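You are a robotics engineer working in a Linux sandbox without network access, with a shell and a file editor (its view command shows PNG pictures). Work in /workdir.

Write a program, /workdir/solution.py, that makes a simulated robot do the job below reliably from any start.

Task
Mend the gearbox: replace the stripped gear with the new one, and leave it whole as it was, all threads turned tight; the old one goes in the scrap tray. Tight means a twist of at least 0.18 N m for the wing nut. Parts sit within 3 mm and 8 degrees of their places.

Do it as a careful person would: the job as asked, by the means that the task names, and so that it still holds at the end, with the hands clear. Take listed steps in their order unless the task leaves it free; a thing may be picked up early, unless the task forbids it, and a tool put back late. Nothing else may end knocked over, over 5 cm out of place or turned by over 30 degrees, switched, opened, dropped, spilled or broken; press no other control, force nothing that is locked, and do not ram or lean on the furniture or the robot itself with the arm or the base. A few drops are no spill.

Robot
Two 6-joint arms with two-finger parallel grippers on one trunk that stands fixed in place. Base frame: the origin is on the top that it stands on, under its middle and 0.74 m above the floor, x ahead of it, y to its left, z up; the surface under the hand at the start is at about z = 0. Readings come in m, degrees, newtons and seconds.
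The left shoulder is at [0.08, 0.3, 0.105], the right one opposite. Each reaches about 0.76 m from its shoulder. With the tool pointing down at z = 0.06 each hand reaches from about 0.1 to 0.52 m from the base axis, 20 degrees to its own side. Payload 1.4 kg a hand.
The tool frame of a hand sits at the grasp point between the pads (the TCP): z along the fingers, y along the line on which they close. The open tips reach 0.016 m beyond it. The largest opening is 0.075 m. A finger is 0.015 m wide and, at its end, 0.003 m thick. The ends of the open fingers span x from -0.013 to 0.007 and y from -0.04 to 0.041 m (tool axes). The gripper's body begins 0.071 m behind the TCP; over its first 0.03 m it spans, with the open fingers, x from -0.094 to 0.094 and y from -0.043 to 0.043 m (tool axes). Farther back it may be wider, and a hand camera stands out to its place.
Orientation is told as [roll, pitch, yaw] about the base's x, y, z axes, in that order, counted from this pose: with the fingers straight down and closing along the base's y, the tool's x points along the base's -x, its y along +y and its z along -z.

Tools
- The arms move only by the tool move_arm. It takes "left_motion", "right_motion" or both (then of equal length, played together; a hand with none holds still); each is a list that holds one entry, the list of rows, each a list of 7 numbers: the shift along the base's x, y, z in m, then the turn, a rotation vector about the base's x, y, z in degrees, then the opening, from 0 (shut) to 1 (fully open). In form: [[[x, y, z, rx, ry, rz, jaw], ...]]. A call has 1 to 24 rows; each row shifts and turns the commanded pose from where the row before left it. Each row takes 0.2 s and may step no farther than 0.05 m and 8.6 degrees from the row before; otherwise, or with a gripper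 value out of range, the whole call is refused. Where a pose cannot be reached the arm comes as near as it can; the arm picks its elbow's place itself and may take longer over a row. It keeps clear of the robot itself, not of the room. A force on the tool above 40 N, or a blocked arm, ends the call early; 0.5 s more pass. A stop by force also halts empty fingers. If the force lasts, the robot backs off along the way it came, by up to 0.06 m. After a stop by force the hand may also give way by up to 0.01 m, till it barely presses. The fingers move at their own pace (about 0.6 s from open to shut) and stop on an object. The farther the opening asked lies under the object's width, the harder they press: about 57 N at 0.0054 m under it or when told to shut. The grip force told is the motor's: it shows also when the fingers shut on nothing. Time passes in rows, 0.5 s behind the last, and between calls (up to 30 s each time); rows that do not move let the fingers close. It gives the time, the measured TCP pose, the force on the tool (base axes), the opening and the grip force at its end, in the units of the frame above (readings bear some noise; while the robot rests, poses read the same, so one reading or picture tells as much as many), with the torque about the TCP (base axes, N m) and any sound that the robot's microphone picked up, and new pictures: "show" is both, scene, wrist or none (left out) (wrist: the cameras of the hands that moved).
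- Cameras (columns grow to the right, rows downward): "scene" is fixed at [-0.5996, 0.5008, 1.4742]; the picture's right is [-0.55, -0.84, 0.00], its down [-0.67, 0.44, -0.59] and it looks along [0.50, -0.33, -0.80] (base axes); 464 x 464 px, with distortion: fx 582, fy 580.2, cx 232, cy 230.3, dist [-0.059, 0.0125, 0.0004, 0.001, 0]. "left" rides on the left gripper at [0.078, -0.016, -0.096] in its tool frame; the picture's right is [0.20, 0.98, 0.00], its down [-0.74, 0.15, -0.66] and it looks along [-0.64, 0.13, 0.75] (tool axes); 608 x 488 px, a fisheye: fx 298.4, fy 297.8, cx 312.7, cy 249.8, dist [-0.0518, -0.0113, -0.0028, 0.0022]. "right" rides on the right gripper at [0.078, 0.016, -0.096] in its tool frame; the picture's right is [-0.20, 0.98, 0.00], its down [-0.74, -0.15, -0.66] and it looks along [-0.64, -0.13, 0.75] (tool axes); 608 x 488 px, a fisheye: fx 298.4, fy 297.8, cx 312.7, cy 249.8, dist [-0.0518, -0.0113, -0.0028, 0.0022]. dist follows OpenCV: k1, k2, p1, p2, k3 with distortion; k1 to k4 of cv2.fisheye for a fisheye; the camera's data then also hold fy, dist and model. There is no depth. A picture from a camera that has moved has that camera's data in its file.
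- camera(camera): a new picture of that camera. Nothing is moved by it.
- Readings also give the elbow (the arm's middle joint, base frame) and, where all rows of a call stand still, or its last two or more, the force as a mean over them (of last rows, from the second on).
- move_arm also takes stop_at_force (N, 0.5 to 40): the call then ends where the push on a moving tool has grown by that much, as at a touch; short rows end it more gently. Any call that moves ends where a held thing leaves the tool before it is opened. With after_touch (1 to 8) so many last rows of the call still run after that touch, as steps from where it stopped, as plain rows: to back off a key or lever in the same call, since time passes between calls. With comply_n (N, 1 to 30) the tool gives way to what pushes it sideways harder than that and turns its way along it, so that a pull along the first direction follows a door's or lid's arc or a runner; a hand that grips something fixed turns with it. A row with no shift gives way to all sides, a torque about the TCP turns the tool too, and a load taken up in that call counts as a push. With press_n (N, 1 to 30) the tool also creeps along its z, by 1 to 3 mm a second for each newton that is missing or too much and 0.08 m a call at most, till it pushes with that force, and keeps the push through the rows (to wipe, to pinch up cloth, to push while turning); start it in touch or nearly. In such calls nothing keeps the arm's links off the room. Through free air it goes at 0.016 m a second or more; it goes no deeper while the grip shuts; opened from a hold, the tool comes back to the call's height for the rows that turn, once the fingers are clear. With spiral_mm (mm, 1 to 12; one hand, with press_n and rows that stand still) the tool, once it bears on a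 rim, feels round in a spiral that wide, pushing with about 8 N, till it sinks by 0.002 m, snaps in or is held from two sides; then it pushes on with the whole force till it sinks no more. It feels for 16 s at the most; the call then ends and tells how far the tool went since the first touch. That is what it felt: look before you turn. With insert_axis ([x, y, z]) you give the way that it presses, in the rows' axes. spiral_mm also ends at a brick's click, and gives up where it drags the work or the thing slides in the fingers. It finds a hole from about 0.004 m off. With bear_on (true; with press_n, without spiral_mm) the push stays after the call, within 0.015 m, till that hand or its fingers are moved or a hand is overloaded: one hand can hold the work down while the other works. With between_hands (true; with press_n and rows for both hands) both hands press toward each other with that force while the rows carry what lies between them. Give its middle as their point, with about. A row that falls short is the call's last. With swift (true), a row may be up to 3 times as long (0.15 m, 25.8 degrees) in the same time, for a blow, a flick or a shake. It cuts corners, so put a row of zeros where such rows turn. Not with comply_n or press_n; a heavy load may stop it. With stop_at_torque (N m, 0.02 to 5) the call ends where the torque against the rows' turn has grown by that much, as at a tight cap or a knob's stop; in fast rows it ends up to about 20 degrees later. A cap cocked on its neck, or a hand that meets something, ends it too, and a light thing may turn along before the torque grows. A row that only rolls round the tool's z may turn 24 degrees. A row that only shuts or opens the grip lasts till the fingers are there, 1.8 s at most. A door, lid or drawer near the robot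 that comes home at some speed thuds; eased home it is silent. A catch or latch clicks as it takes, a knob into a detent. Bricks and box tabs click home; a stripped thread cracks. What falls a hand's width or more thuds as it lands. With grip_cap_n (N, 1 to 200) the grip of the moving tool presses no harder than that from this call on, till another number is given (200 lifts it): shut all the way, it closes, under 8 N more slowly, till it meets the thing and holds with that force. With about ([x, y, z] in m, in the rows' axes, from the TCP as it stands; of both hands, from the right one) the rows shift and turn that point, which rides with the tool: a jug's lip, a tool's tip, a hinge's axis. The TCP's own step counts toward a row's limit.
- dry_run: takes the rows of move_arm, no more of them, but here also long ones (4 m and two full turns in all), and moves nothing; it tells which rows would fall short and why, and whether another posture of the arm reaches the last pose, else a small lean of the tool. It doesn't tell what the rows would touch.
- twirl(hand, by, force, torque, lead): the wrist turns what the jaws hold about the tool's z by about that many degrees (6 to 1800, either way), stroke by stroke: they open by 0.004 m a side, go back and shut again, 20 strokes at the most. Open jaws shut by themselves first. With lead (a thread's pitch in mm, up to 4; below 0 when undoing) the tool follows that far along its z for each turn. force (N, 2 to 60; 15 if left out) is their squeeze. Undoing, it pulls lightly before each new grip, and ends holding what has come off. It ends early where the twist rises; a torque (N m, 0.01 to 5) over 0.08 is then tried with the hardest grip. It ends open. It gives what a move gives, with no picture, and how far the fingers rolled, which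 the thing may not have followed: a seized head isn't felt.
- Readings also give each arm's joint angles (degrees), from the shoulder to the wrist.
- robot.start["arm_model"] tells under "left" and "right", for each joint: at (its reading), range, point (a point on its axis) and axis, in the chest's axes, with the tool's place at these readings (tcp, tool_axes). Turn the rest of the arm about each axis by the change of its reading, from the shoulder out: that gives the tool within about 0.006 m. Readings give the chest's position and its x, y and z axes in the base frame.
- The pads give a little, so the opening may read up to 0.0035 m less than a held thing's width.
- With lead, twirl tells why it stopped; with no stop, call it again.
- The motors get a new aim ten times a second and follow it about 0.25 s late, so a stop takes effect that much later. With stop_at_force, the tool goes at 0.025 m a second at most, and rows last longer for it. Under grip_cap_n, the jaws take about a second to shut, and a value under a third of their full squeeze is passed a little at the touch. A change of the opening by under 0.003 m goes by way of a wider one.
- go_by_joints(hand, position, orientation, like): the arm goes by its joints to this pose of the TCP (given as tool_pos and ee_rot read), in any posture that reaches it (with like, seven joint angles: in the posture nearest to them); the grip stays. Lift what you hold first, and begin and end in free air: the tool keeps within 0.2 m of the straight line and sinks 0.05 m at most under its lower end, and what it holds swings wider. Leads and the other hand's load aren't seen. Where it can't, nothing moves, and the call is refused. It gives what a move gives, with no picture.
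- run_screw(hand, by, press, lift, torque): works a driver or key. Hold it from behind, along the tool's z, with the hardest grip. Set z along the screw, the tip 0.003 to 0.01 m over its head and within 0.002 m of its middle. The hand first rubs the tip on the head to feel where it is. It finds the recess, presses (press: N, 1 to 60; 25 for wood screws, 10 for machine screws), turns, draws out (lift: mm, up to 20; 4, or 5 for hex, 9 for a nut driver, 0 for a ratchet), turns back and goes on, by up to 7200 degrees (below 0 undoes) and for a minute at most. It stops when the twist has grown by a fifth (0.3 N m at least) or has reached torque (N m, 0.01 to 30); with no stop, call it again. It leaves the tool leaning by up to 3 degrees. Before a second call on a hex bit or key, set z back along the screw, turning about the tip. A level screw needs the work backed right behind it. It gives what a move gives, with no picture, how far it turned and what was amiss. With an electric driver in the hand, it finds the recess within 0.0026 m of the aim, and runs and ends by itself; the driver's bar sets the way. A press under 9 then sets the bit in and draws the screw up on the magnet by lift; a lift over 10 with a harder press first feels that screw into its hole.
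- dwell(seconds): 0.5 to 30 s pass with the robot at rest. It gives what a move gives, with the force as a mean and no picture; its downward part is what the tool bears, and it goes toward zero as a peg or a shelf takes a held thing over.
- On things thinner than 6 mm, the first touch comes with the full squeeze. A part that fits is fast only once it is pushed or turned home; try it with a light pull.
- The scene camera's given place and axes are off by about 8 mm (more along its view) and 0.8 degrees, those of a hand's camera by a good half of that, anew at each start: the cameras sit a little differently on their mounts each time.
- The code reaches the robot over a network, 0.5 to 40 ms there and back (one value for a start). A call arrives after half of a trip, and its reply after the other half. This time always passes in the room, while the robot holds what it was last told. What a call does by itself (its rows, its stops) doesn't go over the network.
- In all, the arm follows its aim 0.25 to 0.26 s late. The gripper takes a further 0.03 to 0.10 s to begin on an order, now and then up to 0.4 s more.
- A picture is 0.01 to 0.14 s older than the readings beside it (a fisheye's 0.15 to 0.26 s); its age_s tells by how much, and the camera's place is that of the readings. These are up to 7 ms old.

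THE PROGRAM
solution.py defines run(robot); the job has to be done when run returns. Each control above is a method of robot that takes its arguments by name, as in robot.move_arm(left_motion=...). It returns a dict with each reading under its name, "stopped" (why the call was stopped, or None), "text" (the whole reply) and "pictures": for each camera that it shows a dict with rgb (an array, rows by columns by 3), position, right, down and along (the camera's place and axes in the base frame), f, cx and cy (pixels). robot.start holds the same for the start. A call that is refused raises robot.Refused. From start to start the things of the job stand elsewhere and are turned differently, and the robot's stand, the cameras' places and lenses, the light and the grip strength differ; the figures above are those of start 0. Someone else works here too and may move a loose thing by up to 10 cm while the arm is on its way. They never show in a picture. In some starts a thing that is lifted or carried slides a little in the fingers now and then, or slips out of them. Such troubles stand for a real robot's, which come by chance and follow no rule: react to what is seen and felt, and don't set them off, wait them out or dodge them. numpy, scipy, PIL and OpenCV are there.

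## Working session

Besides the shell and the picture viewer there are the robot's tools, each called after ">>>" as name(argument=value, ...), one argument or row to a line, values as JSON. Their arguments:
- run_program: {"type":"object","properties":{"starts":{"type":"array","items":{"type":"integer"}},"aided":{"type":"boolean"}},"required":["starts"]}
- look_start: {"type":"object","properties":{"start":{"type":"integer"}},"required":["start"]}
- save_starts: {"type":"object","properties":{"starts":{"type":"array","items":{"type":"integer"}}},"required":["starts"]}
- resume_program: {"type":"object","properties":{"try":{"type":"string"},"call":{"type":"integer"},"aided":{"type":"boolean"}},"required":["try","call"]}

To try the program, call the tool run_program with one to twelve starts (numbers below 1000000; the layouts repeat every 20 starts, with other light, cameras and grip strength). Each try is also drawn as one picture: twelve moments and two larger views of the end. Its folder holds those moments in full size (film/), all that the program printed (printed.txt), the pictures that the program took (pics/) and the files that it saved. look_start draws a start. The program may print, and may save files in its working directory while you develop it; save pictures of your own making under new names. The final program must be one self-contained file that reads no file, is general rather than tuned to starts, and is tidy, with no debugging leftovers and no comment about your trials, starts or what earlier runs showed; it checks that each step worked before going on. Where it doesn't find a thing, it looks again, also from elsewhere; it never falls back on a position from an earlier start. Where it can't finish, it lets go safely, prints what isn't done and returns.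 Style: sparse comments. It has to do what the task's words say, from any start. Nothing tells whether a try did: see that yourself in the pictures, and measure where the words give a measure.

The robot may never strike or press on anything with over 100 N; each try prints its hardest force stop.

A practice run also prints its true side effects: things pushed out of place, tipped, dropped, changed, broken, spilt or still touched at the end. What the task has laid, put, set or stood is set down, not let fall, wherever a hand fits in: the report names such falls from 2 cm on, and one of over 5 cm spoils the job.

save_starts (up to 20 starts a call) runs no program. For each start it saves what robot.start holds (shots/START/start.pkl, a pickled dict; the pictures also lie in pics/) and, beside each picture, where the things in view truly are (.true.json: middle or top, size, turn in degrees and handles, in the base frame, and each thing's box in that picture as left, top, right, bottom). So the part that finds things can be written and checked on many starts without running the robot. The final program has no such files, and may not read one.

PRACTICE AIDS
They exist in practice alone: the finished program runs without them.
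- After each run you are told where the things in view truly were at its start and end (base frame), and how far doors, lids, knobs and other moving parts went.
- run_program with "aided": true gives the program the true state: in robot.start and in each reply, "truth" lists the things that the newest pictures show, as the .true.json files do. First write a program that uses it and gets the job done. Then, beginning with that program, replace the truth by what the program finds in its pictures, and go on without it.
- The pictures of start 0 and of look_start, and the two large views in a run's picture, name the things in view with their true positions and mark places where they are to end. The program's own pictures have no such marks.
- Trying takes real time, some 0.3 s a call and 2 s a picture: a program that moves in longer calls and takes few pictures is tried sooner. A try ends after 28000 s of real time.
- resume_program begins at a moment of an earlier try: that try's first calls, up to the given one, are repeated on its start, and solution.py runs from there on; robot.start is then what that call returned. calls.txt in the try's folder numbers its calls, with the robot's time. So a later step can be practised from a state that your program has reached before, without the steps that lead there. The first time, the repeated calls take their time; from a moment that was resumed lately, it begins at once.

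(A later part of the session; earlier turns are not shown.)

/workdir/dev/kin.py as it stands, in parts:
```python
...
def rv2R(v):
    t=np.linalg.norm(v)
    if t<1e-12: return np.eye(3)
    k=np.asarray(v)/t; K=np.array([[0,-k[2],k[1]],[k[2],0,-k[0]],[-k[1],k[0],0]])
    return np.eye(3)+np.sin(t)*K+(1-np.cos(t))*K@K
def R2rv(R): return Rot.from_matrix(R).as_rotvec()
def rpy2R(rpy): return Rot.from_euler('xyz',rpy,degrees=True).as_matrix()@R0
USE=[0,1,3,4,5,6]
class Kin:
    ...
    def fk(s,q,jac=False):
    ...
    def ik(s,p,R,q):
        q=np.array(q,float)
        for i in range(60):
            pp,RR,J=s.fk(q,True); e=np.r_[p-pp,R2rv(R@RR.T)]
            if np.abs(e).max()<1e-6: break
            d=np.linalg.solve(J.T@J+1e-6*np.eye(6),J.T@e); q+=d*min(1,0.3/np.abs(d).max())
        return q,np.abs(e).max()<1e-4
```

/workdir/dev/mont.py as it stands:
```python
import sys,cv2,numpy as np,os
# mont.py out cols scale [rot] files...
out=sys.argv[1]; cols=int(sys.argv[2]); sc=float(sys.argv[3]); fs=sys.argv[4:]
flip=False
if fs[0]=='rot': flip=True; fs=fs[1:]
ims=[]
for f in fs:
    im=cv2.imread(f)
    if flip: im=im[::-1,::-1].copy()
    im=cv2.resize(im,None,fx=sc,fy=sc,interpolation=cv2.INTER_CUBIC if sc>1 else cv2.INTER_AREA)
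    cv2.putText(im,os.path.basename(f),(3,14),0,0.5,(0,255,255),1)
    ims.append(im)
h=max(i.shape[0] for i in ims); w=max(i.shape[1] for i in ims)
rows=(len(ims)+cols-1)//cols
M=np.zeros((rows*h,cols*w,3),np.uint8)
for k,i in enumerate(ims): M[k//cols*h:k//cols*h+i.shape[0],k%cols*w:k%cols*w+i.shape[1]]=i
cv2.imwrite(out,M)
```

```bash
cd /workdir; cat > dev/lib1.py <<'E'
import pickle, time
class Log:
    def __init__(s,robot):
        s._r=robot; s.start=robot.start; s.Refused=robot.Refused; s.log=[]; s.n=0
        s.log.append(('start',{},s._strip(robot.start),None)); s.tag=None
    def _strip(s,r):
        r=dict(r); r['pictures']={c:{k:v for k,v in p.items() if k!='rgb'} for c,p in r.get('pictures',{}).items()}
        return r
    def __getattr__(s,name):
        def f(**kw):
            r=getattr(s._r,name)(**kw); s.log.append((name,kw,s._strip(r),s.tag)); return r
        return f
    def save(s): pickle.dump(s.log,open('log.pkl','wb'))
def pose(side,p,tilt,spin=0):
    b=np.array([0.06,0.3 if side=='left' else -0.3]); az=np.degrees(np.arctan2(p[1]-b[1],p[0]-b[0]))
    return rpy2R([0,-tilt,az])@rv2R(np.radians([0,0,spin]))
class Arm:
    def __init__(s,robot,side):
        s.robot=robot; s.side=side; s.K=Kin(robot.start,side); s.upd(robot.start); s.cp=s.p.copy(); s.cR=s.R.copy(); s.jaw=1.0
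    def upd(s,r):
        s.r=r; s.p=np.array(r[s.side+'_tool_pos']); s.R=rpy2R(r[s.side+'_ee_rot']); s.q=np.radians(np.array(r[s.side+'_joint angles'])[USE])
    def ok(s,p,R,m=3):
        q,ok=s.K.ik(np.array(p),R,s.q); m=np.radians(m)
        return ok and (q>s.K.rng[:,0]+m).all() and (q<s.K.rng[:,1]-m).all()
    def go(s,p,R=None,jaw=None,step=0.04,show=None,hold=0,**kw):
        R=s.cR if R is None else R
        if not s.ok(p,R): print('unreachable',p); return None
        if jaw is not None: s.jaw=jaw
        d=np.array(p)-s.cp; rv=np.degrees(R2rv(R@s.cR.T))
        n=int(max(1,np.ceil(np.linalg.norm(d)/step),np.ceil(np.linalg.norm(rv)/8)))
        rows=[[*map(float,d/n),*map(float,rv/n),s.jaw]]*n+[[0,0,0,0,0,0,s.jaw]]*hold
        s.robot.tag=(s.side,np.array(p),R)
        while rows:
            a=dict(kw)
            if show and len(rows)<=24: a['show']=show
            r=s.robot.move_arm(**{s.side+'_motion':[rows[:24]]},**a); rows=rows[24:]
        s.cp=np.array(p,float); s.cR=R; s.upd(r)
        if r['stopped'] or any('out of reach' in k for k in r):
            print('SHORT',r['text']); s.cp=s.p.copy(); s.cR=s.R.copy()
        return r
E
cat dev/kin.py dev/lib1.py > solution.py; cat >> solution.py <<'E'
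def run(robot):
    robot=Log(robot)
    rng=np.random.default_rng(0)
    g=np.array([t['centre'] for t in robot.start['truth'] if t['name']=='gearbox cover'][0])
    try:
      for side in ['left','right']:
        A=Arm(robot,side); home=A.p.copy(); sg=1 if side=='left' else -1
        b=np.array([0.06,0.3*sg,0]); u=g-b; u[2]=0; D=np.linalg.norm(u); u/=D; v=np.array([-u[1],u[0],0])
        p=np.array([0.36,0.3*sg,0.17]); A.go(p,pose(side,p,20))
        for i in range(60):
            sc=[0.02,0.005,0.002,0.01][i%4]
            pp=p+rng.normal(size=3)*sc if i%4==0 else A.cp+rng.normal(size=3)*sc
            RR=rv2R(rng.normal(size=3)*sc*3)@(pose(side,p,20) if i%4==0 else A.cR)
            A.go(pp,RR,hold=2 if i%3==0 else 0)
            if i%10==0: robot.tag=None; robot.dwell(seconds=2)
        for r,l,z,t,sp in [(0.25,0,0.22,20,0),(0.25,0,0.165,5,0),(0.28,0.06,0.18,10,-30),(0.28,-0.06,0.18,10,30),(0.2,0,0.18,25,0),(0.3,0,0.25,30,0),(0.33,0,0.17,15,0),
                           (0.33,0,0.17,15,60),(0.33,0,0.17,15,-60),(D,0,0.17,25,0),(0.3,0.08,0.2,25,-45),(0.3,-0.08,0.2,25,45),(0.25,0,0.22,20,0)]:
            pp=b+u*r+v*l+[0,0,z]
            if A.go(pp,pose(side,pp,t,sp),hold=2): robot.camera(camera=side)
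        A.go(p,pose(side,p,20))
    finally: robot.save()
E
```

```text
(no output)
```

>>> run_program(
  starts=[16,2,7,4],
  aided=true,
)

```text
start 16: the program ran to its end; ended at 209 s after 188 calls; force stops 0; side effects: none; picture: runs/004_start16/film.png
truly, at the start (base frame, m): new gear middle [0.369, 0.275, 0.018], turned -149.0 degrees; gearbox cover middle [0.31, 0.05, 0.072], turned -90.0 degrees; wing nut middle [0.31, 0.123, 0.073], turned -90.0 degrees; wing nut middle [0.31, -0.023, 0.073], turned -90.0 degrees; spline cap middle [0.31, 0.05, 0.108], turned -90.0 degrees; scrap tray top [0.32, -0.27, 0.004], turned -90.0 degrees; scrap tray middle [0.32, -0.27, 0.015], turned -90.0 degrees; leaflet middle [0.604, 0.031, 0.133], turned -92.0 degrees; parts bin middle [0.665, -0.48, 0.063], turned -88.0 degrees
truly, at the end (base frame, m): new gear middle [0.369, 0.275, 0.018], turned -149.0 degrees; gearbox cover middle [0.31, 0.05, 0.072], turned -90.0 degrees; wing nut middle [0.31, 0.123, 0.073], turned -90.0 degrees; wing nut middle [0.31, -0.023, 0.073], turned -90.0 degrees; spline cap middle [0.31, 0.05, 0.108], turned -90.0 degrees; scrap tray top [0.32, -0.27, 0.004], turned -90.0 degrees; scrap tray middle [0.32, -0.27, 0.015], turned -90.0 degrees; leaflet middle [0.604, 0.031, 0.133], turned -92.0 degrees; parts bin middle [0.665, -0.48, 0.063], turned -88.0 degrees

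start 2: the program ran to its end; ended at 214 s after 188 calls; force stops 0; side effects: none; picture: runs/004_start2/film.png
truly, at the start (base frame, m): new gear middle [0.371, 0.293, 0.018], turned 7.0 degrees; gearbox cover middle [0.31, 0.1, 0.072], turned -90.0 degrees; wing nut middle [0.31, 0.173, 0.073], turned -90.0 degrees; wing nut middle [0.31, 0.027, 0.073], turned -90.0 degrees; spline cap middle [0.31, 0.1, 0.108], turned -90.0 degrees; scrap tray top [0.32, -0.22, 0.004], turned -90.0 degrees; scrap tray middle [0.32, -0.22, 0.015], turned -90.0 degrees; parts bin middle [0.665, -0.43, 0.063], turned -88.0 degrees; leaflet middle [0.617, 0.052, 0.133], turned -98.0 degrees
truly, at the end (base frame, m): new gear middle [0.371, 0.293, 0.018], turned 7.0 degrees; gearbox cover middle [0.31, 0.1, 0.072], turned -90.0 degrees; wing nut middle [0.31, 0.173, 0.073], turned -90.0 degrees; wing nut middle [0.31, 0.027, 0.073], turned -90.0 degrees; spline cap middle [0.31, 0.1, 0.108], turned -90.0 degrees; scrap tray top [0.32, -0.22, 0.004], turned -90.0 degrees; scrap tray middle [0.32, -0.22, 0.015], turned -90.0 degrees; leaflet middle [0.617, 0.052, 0.133], turned -98.0 degrees; parts bin middle [0.665, -0.43, 0.063], turned -88.0 degrees

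start 7: the program ran to its end; ended at 212 s after 188 calls; force stops 0; side effects: none; picture: runs/004_start7/film.png
truly, at the start (base frame, m): new gear middle [0.305, 0.205, 0.018], turned -171.0 degrees; gearbox cover middle [0.31, 0.0, 0.072], turned -90.0 degrees; wing nut middle [0.31, 0.073, 0.073], turned -90.0 degrees; wing nut middle [0.31, -0.073, 0.073], turned -90.0 degrees; spline cap middle [0.31, 0.0, 0.108], turned -90.0 degrees; scrap tray top [0.32, -0.32, 0.004], turned -90.0 degrees; scrap tray middle [0.32, -0.32, 0.015], turned -90.0 degrees; leaflet middle [0.596, -0.135, 0.133], turned -83.0 degrees; parts bin middle [0.665, -0.53, 0.063], turned -88.0 degrees
truly, at the end (base frame, m): new gear middle [0.305, 0.205, 0.018], turned -171.0 degrees; gearbox cover middle [0.31, 0.0, 0.072], turned -90.0 degrees; wing nut middle [0.31, 0.073, 0.073], turned -90.0 degrees; wing nut middle [0.31, -0.073, 0.073], turned -90.0 degrees; spline cap middle [0.31, 0.0, 0.108], turned -90.0 degrees; scrap tray top [0.32, -0.32, 0.004], turned -90.0 degrees; scrap tray middle [0.32, -0.32, 0.015], turned -90.0 degrees; leaflet middle [0.596, -0.135, 0.133], turned -83.0 degrees; parts bin middle [0.665, -0.53, 0.063], turned -88.0 degrees

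start 4: the program ran to its end; ended at 217 s after 188 calls; force stops 0; side effects: none; picture: runs/004_start4/film.png
truly, at the start (base frame, m): new gear middle [0.166, 0.222, 0.018], turned 91.0 degrees; gearbox cover middle [0.31, -0.05, 0.072], turned -90.0 degrees; wing nut middle [0.31, 0.023, 0.073], turned -90.0 degrees; wing nut middle [0.31, -0.123, 0.073], turned -90.0 degrees; spline cap middle [0.31, -0.05, 0.108], turned -90.0 degrees; scrap tray top [0.32, -0.37, 0.004], turned -90.0 degrees; scrap tray middle [0.32, -0.37, 0.015], turned -90.0 degrees; leaflet middle [0.564, -0.121, 0.133], turned -86.0 degrees; parts bin middle [0.665, -0.58, 0.063], turned -88.0 degrees
truly, at the end (base frame, m): new gear middle [0.166, 0.222, 0.018], turned 91.0 degrees; gearbox cover middle [0.31, -0.05, 0.072], turned -90.0 degrees; wing nut middle [0.31, 0.023, 0.073], turned -90.0 degrees; wing nut middle [0.31, -0.123, 0.073], turned -90.0 degrees; spline cap middle [0.31, -0.05, 0.108], turned -90.0 degrees; scrap tray top [0.32, -0.37, 0.004], turned -90.0 degrees; scrap tray middle [0.32, -0.37, 0.015], turned -90.0 degrees; leaflet middle [0.564, -0.121, 0.133], turned -86.0 degrees; parts bin middle [0.665, -0.58, 0.063], turned -88.0 degrees
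```

```bash
cd /workdir; ls runs runs/*_start2 runs/*_start2/pics
```

```text
runs:
002_start1
003_start16
004_start16
004_start2
004_start4
004_start7

runs/004_start2:
calls.txt
film
film.png
log.pkl
pics
printed.txt
solution.py

runs/004_start2/pics:
000_left.json
000_left.png
000_right.json
000_right.png
000_scene.json
000_scene.png
081_left.json
081_left.png
084_left.json
084_left.png
086_left.json
086_left.png
089_left.json
089_left.png
091_left.json
091_left.png
093_left.json
093_left.png
096_left.json
096_left.png
098_left.json
098_left.png
101_left.json
101_left.png
103_left.json
103_left.png
106_left.json
106_left.png
108_left.json
108_left.png
111_left.json
111_left.png
190_right.json
190_right.png
192_right.json
192_right.png
195_right.json
195_right.png
197_right.json
197_right.png
199_right.json
199_right.png
201_right.json
201_right.png
203_right.json
203_right.png
206_right.json
206_right.png
208_right.json
208_right.png
210_right.json
210_right.png
212_right.json
212_right.png
215_right.json
215_right.png
217_right.json
217_right.png
```

```bash
cd /workdir; cat runs/004_start2/printed.txt | head; cat > /tmp/t.py <<'E'
import sys,pickle; sys.path.insert(0,'dev')
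from kin import *
np.set_printoptions(precision=2,suppress=True,linewidth=200)
for run in ['004_start16','004_start2','004_start7']:
  log=pickle.load(open(f'runs/{run}/log.pkl','rb')); st=log[0][2]
  for side in ['left','right']:
    K=Kin(st,side); qp=K.q0; qcp=K.q0; E=[];DQ=[];FE=[]
    for name,kw,r,tag in log[1:]:
        if name=='camera': continue
        q=np.radians(np.array(r[side+'_joint angles'])[USE])
        if name=='dwell':
            if run=='004_start16' and np.abs(q-qp).max()>1e-4: print('dwell',np.degrees(q-qp))
            qp=q
        if name!='move_arm' or tag[0]!=side: continue
        qc,_=K.ik(tag[1],tag[2],q)
        p,R,J=K.fk(q,True)
        tau=J.T@np.r_[r[side+'_force'],r[side+'_moment']]
        FE.append(np.r_[(p-r[side+'_tool_pos'])*1000,np.degrees(R2rv(R@rpy2R(r[side+'_ee_rot']).T))])
        if run=='004_start16' and side=='left': print(np.degrees(qc-qcp),np.degrees(qc-q),np.degrees(q-qp),tau)
        E.append(np.degrees(qc-q)); DQ.append(np.degrees(q-qp)); qp=q;qcp=qc
    E=np.array(E);DQ=np.array(DQ);FE=np.array(FE)
    print(run,side,'fk err',FE.mean(0),FE.std(0))
    for j in range(6):
        a=E[DQ[:,j]>0.5,j]; b=E[DQ[:,j]<-0.5,j]
        print('   j',j,'up %.2f %.2f down %.2f %.2f'%(a.mean(),a.std(),b.mean(),b.std()),len(a),len(b))
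E
python3 /tmp/t.py
```

```text
[ -0.54 -26.7   19.96 -13.59   0.66  -0.68] [-0.41 -0.88  1.28 -1.89  0.6  -0.5 ] [ -0.13 -25.82  18.68 -11.7    0.06  -0.18] [ 0.33 -0.95 -1.47 -0.59 -0.26  0.1 ]
[ 0.84 -0.63 -2.03  0.84  1.09  1.81] [ 0.13 -1.32 -0.75  0.05  0.39  0.31] [ 0.3 -0.2  0.  -1.1  1.3  1. ] [ 0.29  0.96  1.01  0.14 -0.16 -0.01]
dwell [ 0.   0.  -0.1  0.   0.1  0.1]
[-1.61  0.74  0.22 -1.5  -1.6  -1.05] [-0.58 -0.68 -0.43 -1.25 -0.91 -0.84] [-0.9  0.1  0.  -0.2 -0.4  0. ] [ 0.16  0.41  0.57  0.28 -0.09  0.04]
[-0.09 -1.28  1.83 -0.74 -0.31 -0.08] [-0.56 -1.05  1.3  -1.29 -1.02 -0.92] [-0.1 -0.9  0.1 -0.7 -0.2  0. ] [ 0.01 -0.19 -1.19 -0.9  -0.01  0.09]
[-0.65 -0.23  0.78 -1.74  2.12 -0.95] [-0.31 -0.78  1.18 -1.43  0.61 -0.47] [-0.9 -0.5  0.9 -1.6  0.5 -1.4] [ 0.29 -0.35 -1.38 -0.96 -0.18  0.1 ]
[-0.63  3.46  0.92 -2.15 -4.78  0.12] [-0.34  0.67  1.4  -1.88 -1.58 -0.25] [-0.6  2.   0.7 -1.7 -2.6 -0.1] [-0.1  -0.43 -0.73 -0.27  0.05  0.06]
[ 0.46 -0.98  1.11  0.01  0.72  0.54] [ 0.02 -0.51  0.41 -0.97 -0.06  0.19] [ 0.1  0.2  2.1 -0.9 -0.8  0.1] [-0.03 -0.44 -1.5  -1.    0.05 -0.02]
[ 0.37 -0.68  0.38 -0.17  0.8   0.65] [ 0.19 -0.59  0.59 -0.84  0.44  0.74] [ 0.2 -0.6  0.2 -0.3  0.3  0.1] [-0.16 -0.42 -1.52 -1.03  0.05 -0.03]
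[-1.46  5.3  -6.41  3.58  0.25  1.95] [-0.76  1.11 -1.92  1.74  0.29  0.69] [-0.5  3.6 -3.9  1.   0.4  2. ] [ 0.25  0.7   1.78  1.12 -0.13 -0.01]
[-4.03  3.01 -7.46  4.19 -3.73 -5.84] [-0.19  1.52 -1.98  2.13 -1.34 -1.75] [-4.6  2.6 -7.4  3.8 -2.1 -3.4] [ 0.05  0.39  1.29  0.95 -0.02  0.03]
[-0.27 -2.26  2.14 -0.87  0.15 -0.95] [-0.36 -0.54  0.16  0.36 -0.48 -0.61] [-0.1 -0.2  0.   0.9 -0.7 -2.1] [ 0.1  -0.31 -1.23 -0.97 -0.07  0.04]
[ 0.32  0.03 -0.86  0.93 -0.07  0.27] [-0.05 -0.5  -0.7   1.09 -0.55 -0.34] [0.  0.  0.  0.2 0.  0. ] [-0.01  0.14 -0.15 -0.28 -0.    0.04]
dwell [0.  0.  0.  0.1 0.  0. ]
[-3.81  4.85 -6.8   2.76 -4.41 -1.2 ] [-0.36  1.25 -1.39  1.55 -1.66 -0.84] [-3.5  3.1 -6.1  2.2 -3.3 -0.7] [0.05 0.38 1.44 1.1  0.03 0.08]
[10.53 -7.37  4.25  0.42  6.68  9.36] [ 0.47 -0.52  1.16  0.47  0.82  1.02] [ 9.7 -5.6  1.7  1.5  4.2  7.5] [-0.21 -0.04 -0.62 -0.62  0.09 -0.06]
[-2.32 -0.04 -0.1   0.03 -1.75 -2.8 ] [-0.34 -0.56  1.05  0.2  -0.83 -0.98] [-1.5  0.   0.   0.3 -0.1 -0.8] [ 0.29  0.03 -0.17 -0.23 -0.2   0.09]
[ 0.03 -0.77  0.55 -0.09  0.64  0.4 ] [-0.21 -1.23  1.3   0.11 -0.19 -0.18] [-0.1 -0.1  0.3  0.   0.  -0.4] [ 0.31 -0.45 -1.41 -1.06 -0.21  0.07]
[-3.68 -0.27  1.26 -0.36 -1.87 -1.3 ] [ 0.1  -0.9   0.46 -0.15 -0.46 -0.08] [-4.  -0.6  2.1 -0.1 -1.6 -1.4] [ 0.18 -0.43 -1.45 -1.05 -0.15  0.1 ]
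[ 5.61 -1.38 14.77 -9.59  2.51  3.52] [ 0.32 -1.08  1.04 -2.54  0.75  1.04] [ 5.4 -1.2 14.2 -7.2  1.3  2.4] [ 0.07 -0.11 -1.17 -0.9  -0.1  -0.02]
[ 0.43 -0.74 -0.11  0.15 -0.73  1.27] [ 0.45 -0.92  0.73 -0.79 -0.28  0.71] [ 0.3 -0.9  0.2 -1.6  0.3  1.6] [-0.37 -0.22 -1.12 -0.83  0.2  -0.05]
[-0.13 -1.02  1.25 -0.25  0.02 -0.07] [ 0.32 -0.94  0.98 -0.94 -0.17  0.44] [ 0.  -1.   1.  -0.1 -0.1  0.2] [-0.02 -0.41 -1.58 -1.06 -0.02  0.02]
[ 2.27  3.06 -6.52  4.74  2.51  3.67] [ 0.49  1.22 -1.54  1.7   1.04  1.41] [ 2.1  0.9 -4.   2.1  1.3  2.7] [-0.12  0.37  1.15  0.74  0.11 -0.11]
[ -8.35   0.86  -3.02   0.23  -5.88 -15.92] [-0.17  1.18 -1.86  0.93 -0.83 -1.11] [ -7.7   0.9  -2.7   1.   -4.  -13.4] [ 0.3   1.    2.08  1.15 -0.08  0.08]
dwell [ 0.   0.1 -0.3  0.  -0.1 -0.7]
[-0.96 -2.36  3.23 -1.61 -1.17 -0.35] [-0.33 -0.67  0.57 -0.48 -0.71 -0.66] [-0.8 -0.6  1.1 -0.2 -1.2 -0.1] [-0.17 -0.63 -1.59 -0.99  0.03  0.02]
[-0.23  0.6  -0.7   0.53  0.45  0.01] [-0.26 -0.07 -0.13 -0.06 -0.26 -0.45] [-0.3  0.   0.   0.1  0.  -0.2] [ 0.4  -0.77 -1.46 -0.74 -0.31  0.16]
[-2.65 -3.99  2.87  1.95  0.1  -2.17] [-0.21 -0.46  0.25  1.39 -0.26 -0.82] [-2.7 -3.6  2.5  0.5  0.1 -1.8] [-0.05 -0.61 -1.11 -0.63 -0.05  0.01]
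[ 11.49   0.23   9.37 -13.07   9.84  14.09] [ 0.68  0.27  1.02 -1.28  0.78  1.07] [ 10.6  -0.5   8.6 -10.4   8.8  12.2] [-0.25 -0.25 -0.48 -0.16  0.12 -0.09]
[-0.45 -0.34  1.29 -0.99 -1.07 -1.42] [ 0.23 -0.07  1.   -1.47 -0.29 -0.36] [ 0.   0.   1.3 -0.8  0.   0. ] [ 0.06 -0.27 -0.83 -0.48 -0.03 -0.03]
[-0.47  0.29  0.25 -0.37 -0.98 -0.21] [ 0.06  0.21  1.05 -1.34 -0.38 -0.16] [-0.3  0.   0.2 -0.5 -0.9 -0.4] [ 0.23 -0.3  -0.86 -0.49 -0.12  0.07]
[ 0.23 -0.88 -3.35  4.41 -0.97 -2.11] [ 0.19 -0.57 -1.    0.58 -0.35 -0.48] [ 0.1 -0.1 -1.3  2.5 -1.  -1.8] [-0.05  0.77  1.04  0.27  0.05  0.04]
[ -3.89  14.27 -26.8   18.08   1.11  -3.02] [ 0.01  1.1  -1.9   4.26  0.46 -0.69] [ -3.7  12.6 -25.9  14.4   0.3  -2.8] [-0.11  0.32  0.91  0.66 -0.04  0.02]
[ 0.58 -1.46  3.65 -3.9   0.88  0.11] [ 0.28 -0.46  1.05 -1.44  0.54 -0.19] [ 0.3  0.1  0.7  1.8  0.8 -0.4] [-0.06 -0.57 -1.07 -0.58 -0.04 -0.02]
[ 0.33 -0.19 -0.05  0.1   0.09  0.51] [ 0.41 -0.64  0.7  -0.74  0.43  0.32] [ 0.2  0.   0.3 -0.6  0.2  0. ] [-0.31 -0.35 -1.2  -0.9   0.13 -0.11]
[-3.24 -3.87  4.03 -3.38 -2.87 -4.78] [-0.52 -1.01  1.12 -1.82 -1.34 -1.56] [-2.3 -3.5  3.6 -2.3 -1.1 -2.9] [ 0.07 -0.59 -1.47 -0.92 -0.05  0.07]
[ 8.74 -5.5  11.96 -8.84  8.08  5.  ] [ 0.62 -0.91  0.98 -2.56  2.04  1.14] [ 7.6 -5.6 12.1 -8.1  4.7  2.3] [-0.02 -0.25 -1.25 -0.92  0.04 -0.1 ]
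[-0.75 -1.87  2.85 -2.38 -0.47  0.08] [-0.14 -0.58  0.63 -1.04  0.27  0.51] [ 0.  -2.2  3.2 -3.9  1.3  0.7] [ 0.   -0.21 -1.28 -0.94  0.03 -0.05]
[-0.03  0.24 -0.29 -0.08 -0.2   0.59] [-0.06 -0.34  0.44 -1.12  0.07  0.71] [-0.1  0.  -0.1  0.   0.   0.4] [-0.01 -0.04 -0.42 -0.3   0.02 -0.03]
[-3.9  -0.23  2.2  -2.56 -0.39 -3.08] [-0.66 -0.57  0.54 -1.18 -0.31 -0.97] [-3.3  0.   2.1 -2.5  0.  -1.4] [ 0.06 -0.57 -1.58 -0.97  0.    0.04]
[ 9.55  0.94 -1.65  7.39  5.54  0.95] [ 0.18  0.37 -1.11  0.91  0.72  0.08] [ 8.7  0.   0.   5.3  4.5 -0.1] [-0.3   0.92  1.78  0.83  0.01 -0.03]
[ 0.02  0.04  0.53  0.37  0.94 -0.45] [ 0.11  0.41 -0.58  0.68  0.66 -0.27] [ 0.1  0.   0.   0.6  1.  -0.1] [-0.42  0.63  1.56  0.85  0.08 -0.02]
[ 0.12  0.26 -0.07  0.3  -0.32  0.82] [ 0.22  0.57 -0.65  0.68  0.14  0.25] [0.  0.1 0.  0.3 0.2 0.3] [-0.54  0.34  1.03  0.63  0.26 -0.06]
[ 2.31 -7.65 11.69 -9.47 -0.58  0.6 ] [ 0.43 -1.08  0.84 -0.88 -0.14  0.76] [ 2.1 -6.  10.2 -7.9 -0.3  0.1] [ 0.08 -0.49 -1.47 -0.83  0.09 -0.05]
[-10.3   20.18 -35.14  24.72 -11.69   2.92] [-0.57  1.3  -1.7   3.84 -1.82  0.58] [ -9.3  17.8 -32.6  20.  -10.    3.1] [ 0.26  0.4   0.99  0.64 -0.06 -0.04]
dwell [-0.1  0.4 -0.6  3.1 -1.1  0.3]
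[-2.78 -0.27  0.72 -0.16 -1.69 -2.49] [-0.85  0.63 -0.39  0.39 -1.21 -1.21] [-2.4  0.   0.   0.2 -1.2 -1. ] [ 0.18  0.57  1.48  0.99 -0.04  0.01]
[ 0.48  0.33 -0.76  0.17  0.4   0.46] [-0.37  0.66 -0.75  0.16 -0.51 -0.45] [ 0.   0.3 -0.4  0.4 -0.3 -0.3] [ 0.21  0.27  0.83  0.6  -0.02  0.02]
[-4.75 -3.52  5.88 -3.81 -2.24 -4.95] [-0.82 -1.17  1.03 -1.95 -1.45 -1.8 ] [-4.3 -1.7  4.1 -1.7 -1.3 -3.6] [-0.18 -0.4  -1.03 -0.62  0.06  0.01]
[  2.81 -13.61  20.23 -15.92   1.54  -0.43] [ 0.29 -0.78  1.57 -3.76  0.39 -0.83] [  1.7 -14.   19.7 -14.1  -0.3  -1.4] [-0.17 -0.35 -1.02 -0.59  0.03  0.02]
[-1.59  2.32 -0.98 -2.01 -1.78 -0.94] [-0.79  0.94  0.29 -1.38 -0.99 -1.07] [-0.5  0.6  0.3 -4.4 -0.4 -0.7] [ 0.26 -0.14  0.05  0.22 -0.11  0.1 ]
[ 0.59  0.04  0.5  -0.45  0.65  0.2 ] [-0.11  0.58  0.8  -1.43 -0.24 -0.77] [-0.1  0.4  0.  -0.4 -0.1 -0.1] [ 0.1  -0.18  0.1   0.33 -0.05  0.06]
[ 0.87 -2.25  9.18 -8.71 -0.33 -0.79] [ 0.36 -1.57  1.57 -2.64 -0.56 -0.86] [ 0.4 -0.1  8.4 -7.5  0.  -0.7] [-0.32 -0.2  -1.36 -0.96  0.19 -0.05]
[ -1.9    3.57 -10.67  16.68  -0.86   5.86] [-0.23  0.3  -0.4   0.44 -0.62  0.79] [-1.3  1.7 -8.7 13.6 -0.8  4.2] [ 0.39  0.65  1.87  1.1  -0.1   0.02]
[-0.58 -2.05  2.36 -1.43  0.18  0.09] [-0.41 -1.35  1.67 -0.88 -0.45  0.38] [-0.4 -0.4  0.3 -0.1  0.   0.5] [ 0.19 -0.55 -1.45 -0.84 -0.1  -0.03]
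[-1.    0.81 -0.95  0.45 -1.53 -0.56] [-0.61 -0.05  0.32 -0.54 -1.18 -0.28] [-0.8 -0.5  0.4  0.1 -0.8  0.1] [ 0.53  0.14  0.15  0.05 -0.27  0.08]
dwell [-0.2  0.   0.   0.  -0.5  0. ]
[ 1.65 -0.92  0.75 -0.43  0.89  0.61] [ 0.64 -0.67  0.97 -0.87  0.21  0.43] [ 0.6 -0.3  0.1 -0.1  0.  -0.1] [-0.14 -0.4  -1.46 -0.97  0.03 -0.01]
[ 10.33   7.05 -16.41   5.54   8.02   4.45] [ 0.27  0.39 -0.24  1.68  1.54  0.79] [ 10.7   6.  -15.2   3.    6.7   4.1] [ 0.04  0.75  1.34  0.68  0.01 -0.09]
[-0.8  -1.89  1.73 -0.83 -0.59 -0.33] [-0.42 -1.71  1.49 -0.25 -0.15 -0.05] [-0.1  0.2  0.   1.1  1.1  0.5] [ 0.07 -0.13 -1.28 -1.13  0.02 -0.01]
[-0.06  0.48 -0.68  0.21 -0.19 -0.1 ] [-0.49 -1.03  0.81 -0.03 -0.34 -0.15] [ 0.  -0.2  0.   0.   0.   0. ] [ 0.33 -0.1  -0.76 -0.65 -0.17 -0.01]
[ 2.53  1.87 -3.57  2.33  0.36  1.96] [ 0.34  0.64 -0.76  1.09  0.12  0.62] [ 1.7  0.2 -2.   1.2 -0.1  1.2] [ 0.04  0.79  1.72  1.02  0.04 -0.05]
[-5.27 -5.33  7.   -2.42 -6.3  -0.77] [-0.62 -1.59  1.84 -1.22 -2.18 -0.55] [-4.3 -3.1  4.4 -0.1 -4.   0.4] [-0.02 -0.61 -1.34 -0.81 -0.04  0.05]
[-1.02  1.33 -0.85 -0.61 -1.54 -0.46] [-0.74 -0.05  0.99 -1.23 -0.82 -0.81] [-0.9 -0.2  0.  -0.6 -2.9 -0.2] [ 0.21  0.01  0.04  0.09 -0.13  0.08]
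[ 0.13  0.49  0.21 -0.79  0.57 -0.44] [-0.31  0.44  1.19 -1.42 -0.25 -0.75] [-0.3  0.   0.  -0.6  0.  -0.5] [ 0.12 -0.67 -0.85 -0.21 -0.11  0.1 ]
[ 0.44  4.25 -3.8   0.83  1.19  1.83] [ 0.03  0.79 -1.6  -0.69  0.64  0.68] [ 0.1  3.9 -1.   0.1  0.3  0.4] [ 0.18  1.08  1.88  1.06 -0.06 -0.03]
[ 44.56 -12.66   2.98  12.38   4.56  -4.68] [ 0.29 -0.06 -0.42  0.19  0.6   0.4 ] [ 44.3 -11.8   1.8  11.5   4.6  -4.4] [-0.24  0.67  1.06  0.25  0.16 -0.05]
[ 0.   10.47  2.85  1.68  0.    0.  ] [-0.01  0.5   0.63  0.57 -0.3   0.1 ] [0.3 9.9 1.8 1.3 0.9 0.3] [ 0.06 -0.3  -0.24 -0.01  0.01 -0.01]
[-16.35   2.84  -6.44  -1.37  -0.74  25.81] [-0.36  0.74 -0.91 -1.   -0.54  0.41] [-16.    2.6  -4.9   0.2  -0.5  25.5] [ 0.57  0.42  1.23  0.86 -0.25  0.01]
[ 32.71  -0.     0.    -0.     1.48 -51.61] [ 0.24  1.04 -1.1  -0.8   0.44 -0.71] [ 32.1  -0.3   0.2  -0.2   0.5 -50.5] [-0.19  0.62  1.74  1.12 -0.07  0.12]
[-16.36 -31.13  25.87  -9.76  -0.74  25.8 ] [-0.51 -0.19  0.86 -1.06  0.2   0.6 ] [-15.6 -29.9  23.9  -9.5  -0.5  24.5] [ 0.3  -0.33 -1.1  -0.55 -0.22 -0.02]
[  0.    21.44 -30.13   3.69   0.     0.  ] [-0.61  0.85 -1.56  1.13 -0.1  -0.6 ] [  0.1  20.4 -27.7   1.5   0.3   1.2] [ 0.3   0.67  1.52  0.89 -0.19  0.09]
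[ 0.   15.35  0.2  -0.54  0.    0.  ] [-0.11  0.19 -0.37 -0.22 -0.5  -0.5 ] [-0.5 16.  -1.   0.8  0.4 -0.1] [ 0.06  0.62  1.34  0.85 -0.05  0.06]
[  7.04  -4.42   6.3   -1.78   1.82 -53.2 ] [ 0.33 -1.12  0.83 -0.89  0.52 -0.8 ] [  6.6  -3.1   5.1  -1.1   0.8 -52.9] [ 0.1  -0.47 -1.4  -0.95  0.02 -0.15]
[-14.08   0.01  -0.01   0.    -3.64 106.4 ] [-0.55 -1.12  1.03 -0.99 -0.62  0.4 ] [-13.2   0.   -0.2   0.1  -2.5 105.2] [-0.08 -0.55 -1.73 -1.2  -0.07  0.17]
[  7.04   0.01   0.33 -10.45   1.82 -53.2 ] [ 0.39 -0.81  0.55 -0.74  0.   -0.8 ] [  6.1  -0.3   0.8 -10.7   1.2 -52. ] [-0.27 -0.33 -1.23 -0.89  0.06  0.05]
[-21.54 -10.35   4.58   5.92  -2.79  39.01] [-0.54 -1.16  1.23  0.38 -0.89  0.21] [-20.6 -10.    3.9   4.8  -1.9  38. ] [-0.16 -0.39 -1.31 -0.96  0.08  0.07]
[ 43.07  -0.01   0.01  -0.     5.57 -78.02] [ 0.62  0.63 -0.96  0.78  0.69 -0.51] [ 41.9  -1.8   2.2  -0.4   4.  -77.3] [-0.32  0.61  1.42  0.81 -0.03  0.15]
[-21.53  -4.2   -3.56  12.61  -2.79  39.01] [-0.61 -0.96 -0.42  0.69 -0.8   0.4 ] [-20.3  -2.6  -4.1  12.7  -1.3  38.1] [ 0.34  0.76  1.03  0.2  -0.21  0.05]
[-45.     7.58   5.1  -12.68   0.     0.  ] [-0.31  0.82  0.28 -1.89 -0.3   0.6 ] [-45.3   5.8   4.4 -10.1  -0.5  -0.2] [-0.15 -0.2   0.08  0.35  0.05 -0.03]
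dwell [-0.3  0.1  0.  -0.4  0.   0.3]
dwell [0.  0.1 0.  0.  0.  0. ]
dwell [ 0.   0.  -0.1 -0.1  0.   0. ]
dwell [-0.1  0.1  0.   0.   0.   0. ]
dwell [ 0.   0.   0.  -0.1  0.   0.1]
dwell [ 0.   0.  -0.1  0.  -0.1  0. ]
004_start16 left fk err [ 0.06 -0.03  0.11  0.   -0.   -0.01] [0.2  0.18 0.23 0.04 0.06 0.05]
   j 0 up 0.41 0.15 down -0.42 0.24 16 27
   j 1 up 0.88 0.37 down -0.78 0.45 17 23
   j 2 up 0.83 0.56 down -1.22 0.61 30 16
   j 3 up 1.03 1.18 down -1.48 0.75 24 27
   j 4 up 0.64 0.53 down -0.96 0.55 18 22
   j 5 up 0.64 0.42 down -0.84 0.48 19 22
dwell [ 0.02 -0.01 -0.01  0.03 -0.04  0.02]
dwell [0.  0.  0.1 0.  0.1 0.2]
dwell [ 0.1  0.1 -0.1  0.3  0.   0. ]
dwell [ 0.   0.1 -0.3  1.6  0.  -0.4]
dwell [-0.3  0.   0.1  0.7 -2.9 -2.3]
dwell [ 0.   0.   0.   0.1  0.  -0.1]
004_start16 right fk err [-0.07  0.    0.14 -0.   -0.   -0.  ] [0.21 0.2  0.23 0.04 0.07 0.04]
   j 0 up 0.31 0.23 down -0.35 0.22 24 18
   j 1 up 0.81 0.25 down -0.66 0.50 20 21
   j 2 up 0.64 0.64 down -1.15 0.37 30 21
   j 3 up 1.30 0.71 down -1.00 1.07 22 25
   j 4 up 1.04 0.71 down -0.84 0.88 18 19
   j 5 up 0.80 0.53 down -0.94 0.86 27 21
004_start2 left fk err [-0.14  0.03  0.01 -0.01  0.    0.  ] [0.22 0.19 0.23 0.04 0.06 0.05]
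   j 0 up 0.40 0.13 down -0.37 0.18 16 28
   j 1 up 0.92 0.43 down -0.72 0.61 19 24
   j 2 up 0.77 0.56 down -1.27 0.53 32 17
   j 3 up 1.01 1.07 down -1.32 0.82 23 27
   j 4 up 0.73 0.54 down -1.04 0.47 16 20
   j 5 up 0.71 0.33 down -0.87 0.59 21 21
004_start2 right fk err [-0.09  0.17  0.02  0.01 -0.   -0.  ] [0.23 0.19 0.24 0.05 0.06 0.05]
   j 0 up 0.32 0.22 down -0.43 0.22 22 18
   j 1 up 0.80 0.33 down -0.64 0.52 21 23
   j 2 up 0.66 0.62 down -1.32 0.40 27 20
   j 3 up 1.40 0.64 down -1.07 1.06 22 23
   j 4 up 1.01 0.77 down -0.80 0.98 20 19
   j 5 up 0.80 0.60 down -0.92 0.95 24 22
004_start7 left fk err [-0.02  0.04 -0.12  0.01  0.01 -0.01] [0.17 0.21 0.25 0.04 0.05 0.05]
   j 0 up 0.41 0.18 down -0.22 0.29 19 27
   j 1 up 0.89 0.36 down -0.72 0.60 18 22
   j 2 up 0.64 0.71 down -1.52 0.56 30 17
   j 3 up 1.46 1.23 down -1.20 0.84 24 27
   j 4 up 0.73 0.48 down -0.82 0.63 18 24
   j 5 up 0.91 0.41 down -0.79 0.93 19 22
004_start7 right fk err [-0.05  0.08 -0.05  0.   -0.   -0.01] [0.18 0.21 0.24 0.05 0.06 0.05]
   j 0 up 0.25 0.29 down -0.43 0.21 22 19
   j 1 up 0.89 0.20 down -0.69 0.42 21 22
   j 2 up 0.58 0.61 down -1.28 0.34 27 20
   j 3 up 1.20 0.68 down -1.01 0.64 24 24
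   j 4 up 1.06 0.79 down -0.83 0.63 19 20
   j 5 up 1.01 0.64 down -0.87 0.93 24 24
```

```bash
cd /workdir; P=runs/004_start2/pics; python3 dev/mont.py /tmp/a.png 4 0.8 rot $(ls $P/*_left.png | tail -13 | head -12); P=runs/004_start4/pics; python3 dev/mont.py /tmp/b.png 4 0.8 rot $(ls $P/*_right.png | tail -13| head -12)
```

```text
(no output)
```

View /tmp/a.png

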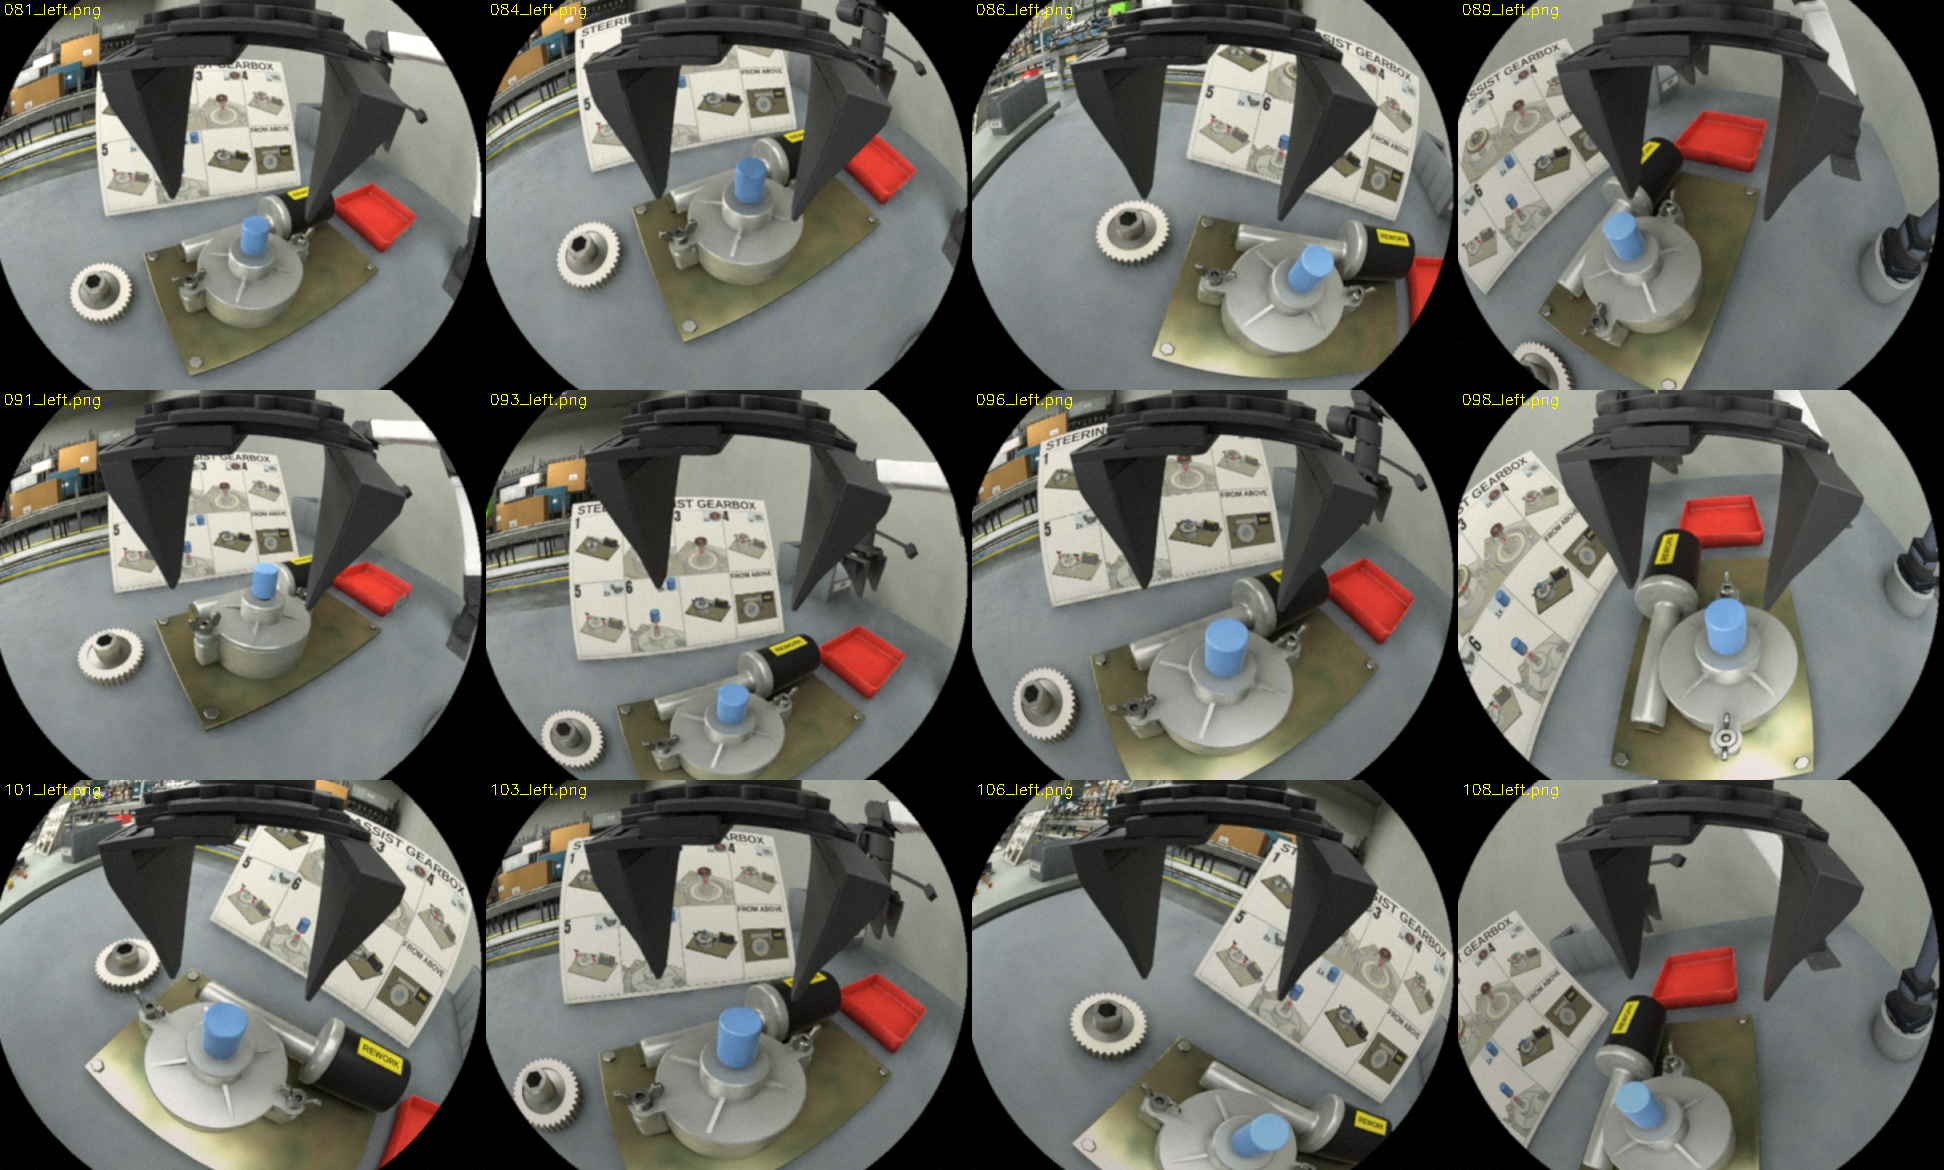

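```bash
cd /workdir; cat > dev/cam.py <<'E'
import cv2
class Cam:
    def __init__(s,d):
        s.d=d; s.rgb=d.get('rgb'); s.p=np.array(d['position'],float)
        s.R=Rot.from_matrix(np.array([d['right'],d['down'],d['along']],float).T).as_matrix()
        s.f=np.array([d['f'],d.get('fy',d['f'])]); s.c=np.array([d['cx'],d['cy']],float)
        s.k=np.array(d.get('dist',[0]*5),float); s.fish=d.get('model')=='fisheye'
    def pc(s,X):
        k=s.k
        if s.fish:
            r=np.hypot(X[...,0],X[...,1])+1e-12; t=np.arctan2(r,X[...,2]); t2=t*t
            m=X[...,:2]*(t*(1+t2*(k[0]+t2*(k[1]+t2*(k[2]+t2*k[3]))))/r)[...,None]
        else:
            z=np.maximum(X[...,2],1e-3); x=X[...,0]/z; y=X[...,1]/z; r2=np.minimum(x*x+y*y,1.5); g=1+r2*(k[0]+r2*(k[1]+r2*k[4]))
            m=np.stack([x*g+2*k[2]*x*y+k[3]*(r2+2*x*x),y*g+k[2]*(r2+2*y*y)+2*k[3]*x*y],-1)
        return m*s.f+s.c
    def proj(s,X): return s.pc((np.asarray(X,float)-s.p)@s.R)
    def rayc(s,uv):
        m=(np.asarray(uv,float)-s.c)/s.f; k=s.k
        if s.fish:
            rd=np.linalg.norm(m,axis=-1)+1e-12; t=rd.copy()
            for _ in range(12): t2=t*t; t=rd/(1+t2*(k[0]+t2*(k[1]+t2*(k[2]+t2*k[3])))); t=np.minimum(t,1.5)
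            return np.concatenate([m*(np.sin(t)/rd)[...,None],np.cos(t)[...,None]],-1)
        x=m.copy()
        for _ in range(8): x=x+m-(s.pc(np.concatenate([x,np.ones_like(x[...,:1])],-1))-s.c)/s.f
        v=np.concatenate([x,np.ones_like(x[...,:1])],-1); return v/np.linalg.norm(v,axis=-1,keepdims=True)
    def ray(s,uv): return s.rayc(uv)@s.R.T
    def on(s,uv,z):
        v=s.ray(uv); return s.p+v*((z-s.p[2])/v[...,2])[...,None]
    def top(s,x0,x1,y0,y1,z,res):
        xs=np.arange(x1,x0,-res); ys=np.arange(y1,y0,-res)
        X=np.stack(np.broadcast_arrays(xs[:,None],ys[None,:],z),-1); uv=s.proj(X).astype(np.float32)
        return cv2.remap(s.rgb,uv[...,0],uv[...,1],cv2.INTER_CUBIC)
E
cat > dev/dl.py <<'E'
import sys,json,glob,pickle,os
sys.path.insert(0,'/workdir/dev')
from kin import *
exec(open('/workdir/dev/cam.py').read())
np.set_printoptions(precision=4,suppress=True,linewidth=200)
def loadpic(f):
    d=json.load(open(f[:-4]+'.json')); d['rgb']=cv2.imread(f)[:,:,::-1].copy(); return d
def loadrun(run):
    log=pickle.load(open(f'{run}/log.pkl','rb')); files={c:sorted(glob.glob(f'{run}/pics/*_{c}.png'),key=lambda f:int(os.path.basename(f).split('_')[0])) for c in ['left','right','scene']}
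    out=[]; last=None
    for i,(name,kw,r,tag) in enumerate(log):
        if 'left_tool_pos' in r: last=r
        for c,p in r['pictures'].items():
            f=files[c].pop(0); d=dict(p); d['file']=f; d['cam']=c; d['read']=last; d['i']=i; d['truth']=r.get('truth'); out.append(d)
    return log,out
def withrgb(d):
    d=dict(d); d['rgb']=cv2.imread(d['file'])[:,:,::-1].copy(); return d
E
cat > /tmp/t.py <<'E'
exec(open('dev/dl.py').read())
st=pickle.load(open('shots/16/start.pkl','rb'))
C=Cam(st['pictures']['scene'])
print((cv2.imread('shots/16/pics/000_scene.png')[:,:,::-1]!=C.rgb).sum())
im=C.top(0.31-0.15,0.31+0.15,0.05-0.25,0.05+0.15,0.008,0.0004)[:,:,::-1].copy()
for k in range(0,1000,125): cv2.line(im,(k,0),(k,750),(255,255,0),1); cv2.line(im,(0,k),(1000,k),(255,255,0),1)
cv2.imwrite('/tmp/a.png',im)
log,P=loadrun('runs/004_start2')
for d in P[3:8]:
    r=d['read']; C=Cam(d); R=rpy2R(r['left_ee_rot']); print(d['file'],R.T@(C.p-r['left_tool_pos']),(R.T@C.R).ravel(),d['age_s'])
P='runs/004_start2/pics/'
cv2.imwrite('/tmp/b.png',np.vstack([cv2.resize(cv2.imread(P+f)[::-1,::-1][200:,50:560],None,fx=3,fy=3,interpolation=cv2.INTER_CUBIC) for f in ['096_left.png','101_left.png']]))
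E
python3 /tmp/t.py
```

```text
0
runs/004_start2/pics/081_left.png [ 0.0786 -0.0166 -0.0952] [ 0.2027 -0.7392 -0.6422  0.9792  0.1527  0.1333 -0.0005 -0.6559  0.7548] 0.233
runs/004_start2/pics/084_left.png [ 0.0782 -0.0165 -0.0953] [ 0.2036 -0.7394 -0.6418  0.9791  0.1532  0.1341 -0.0008 -0.6557  0.7551] 0.257
runs/004_start2/pics/086_left.png [ 0.0785 -0.0169 -0.0952] [ 0.204  -0.739  -0.642   0.979   0.1534  0.1344 -0.0009 -0.656   0.7548] 0.247
runs/004_start2/pics/089_left.png [ 0.0775 -0.0167 -0.0953] [ 0.2035 -0.7389 -0.6424  0.9791  0.1533  0.1338 -0.0004 -0.6562  0.7546] 0.261
runs/004_start2/pics/091_left.png [ 0.0785 -0.0167 -0.0956] [ 0.2034 -0.7392 -0.642   0.9791  0.1531  0.1339 -0.0007 -0.6558  0.7549] 0.251
```

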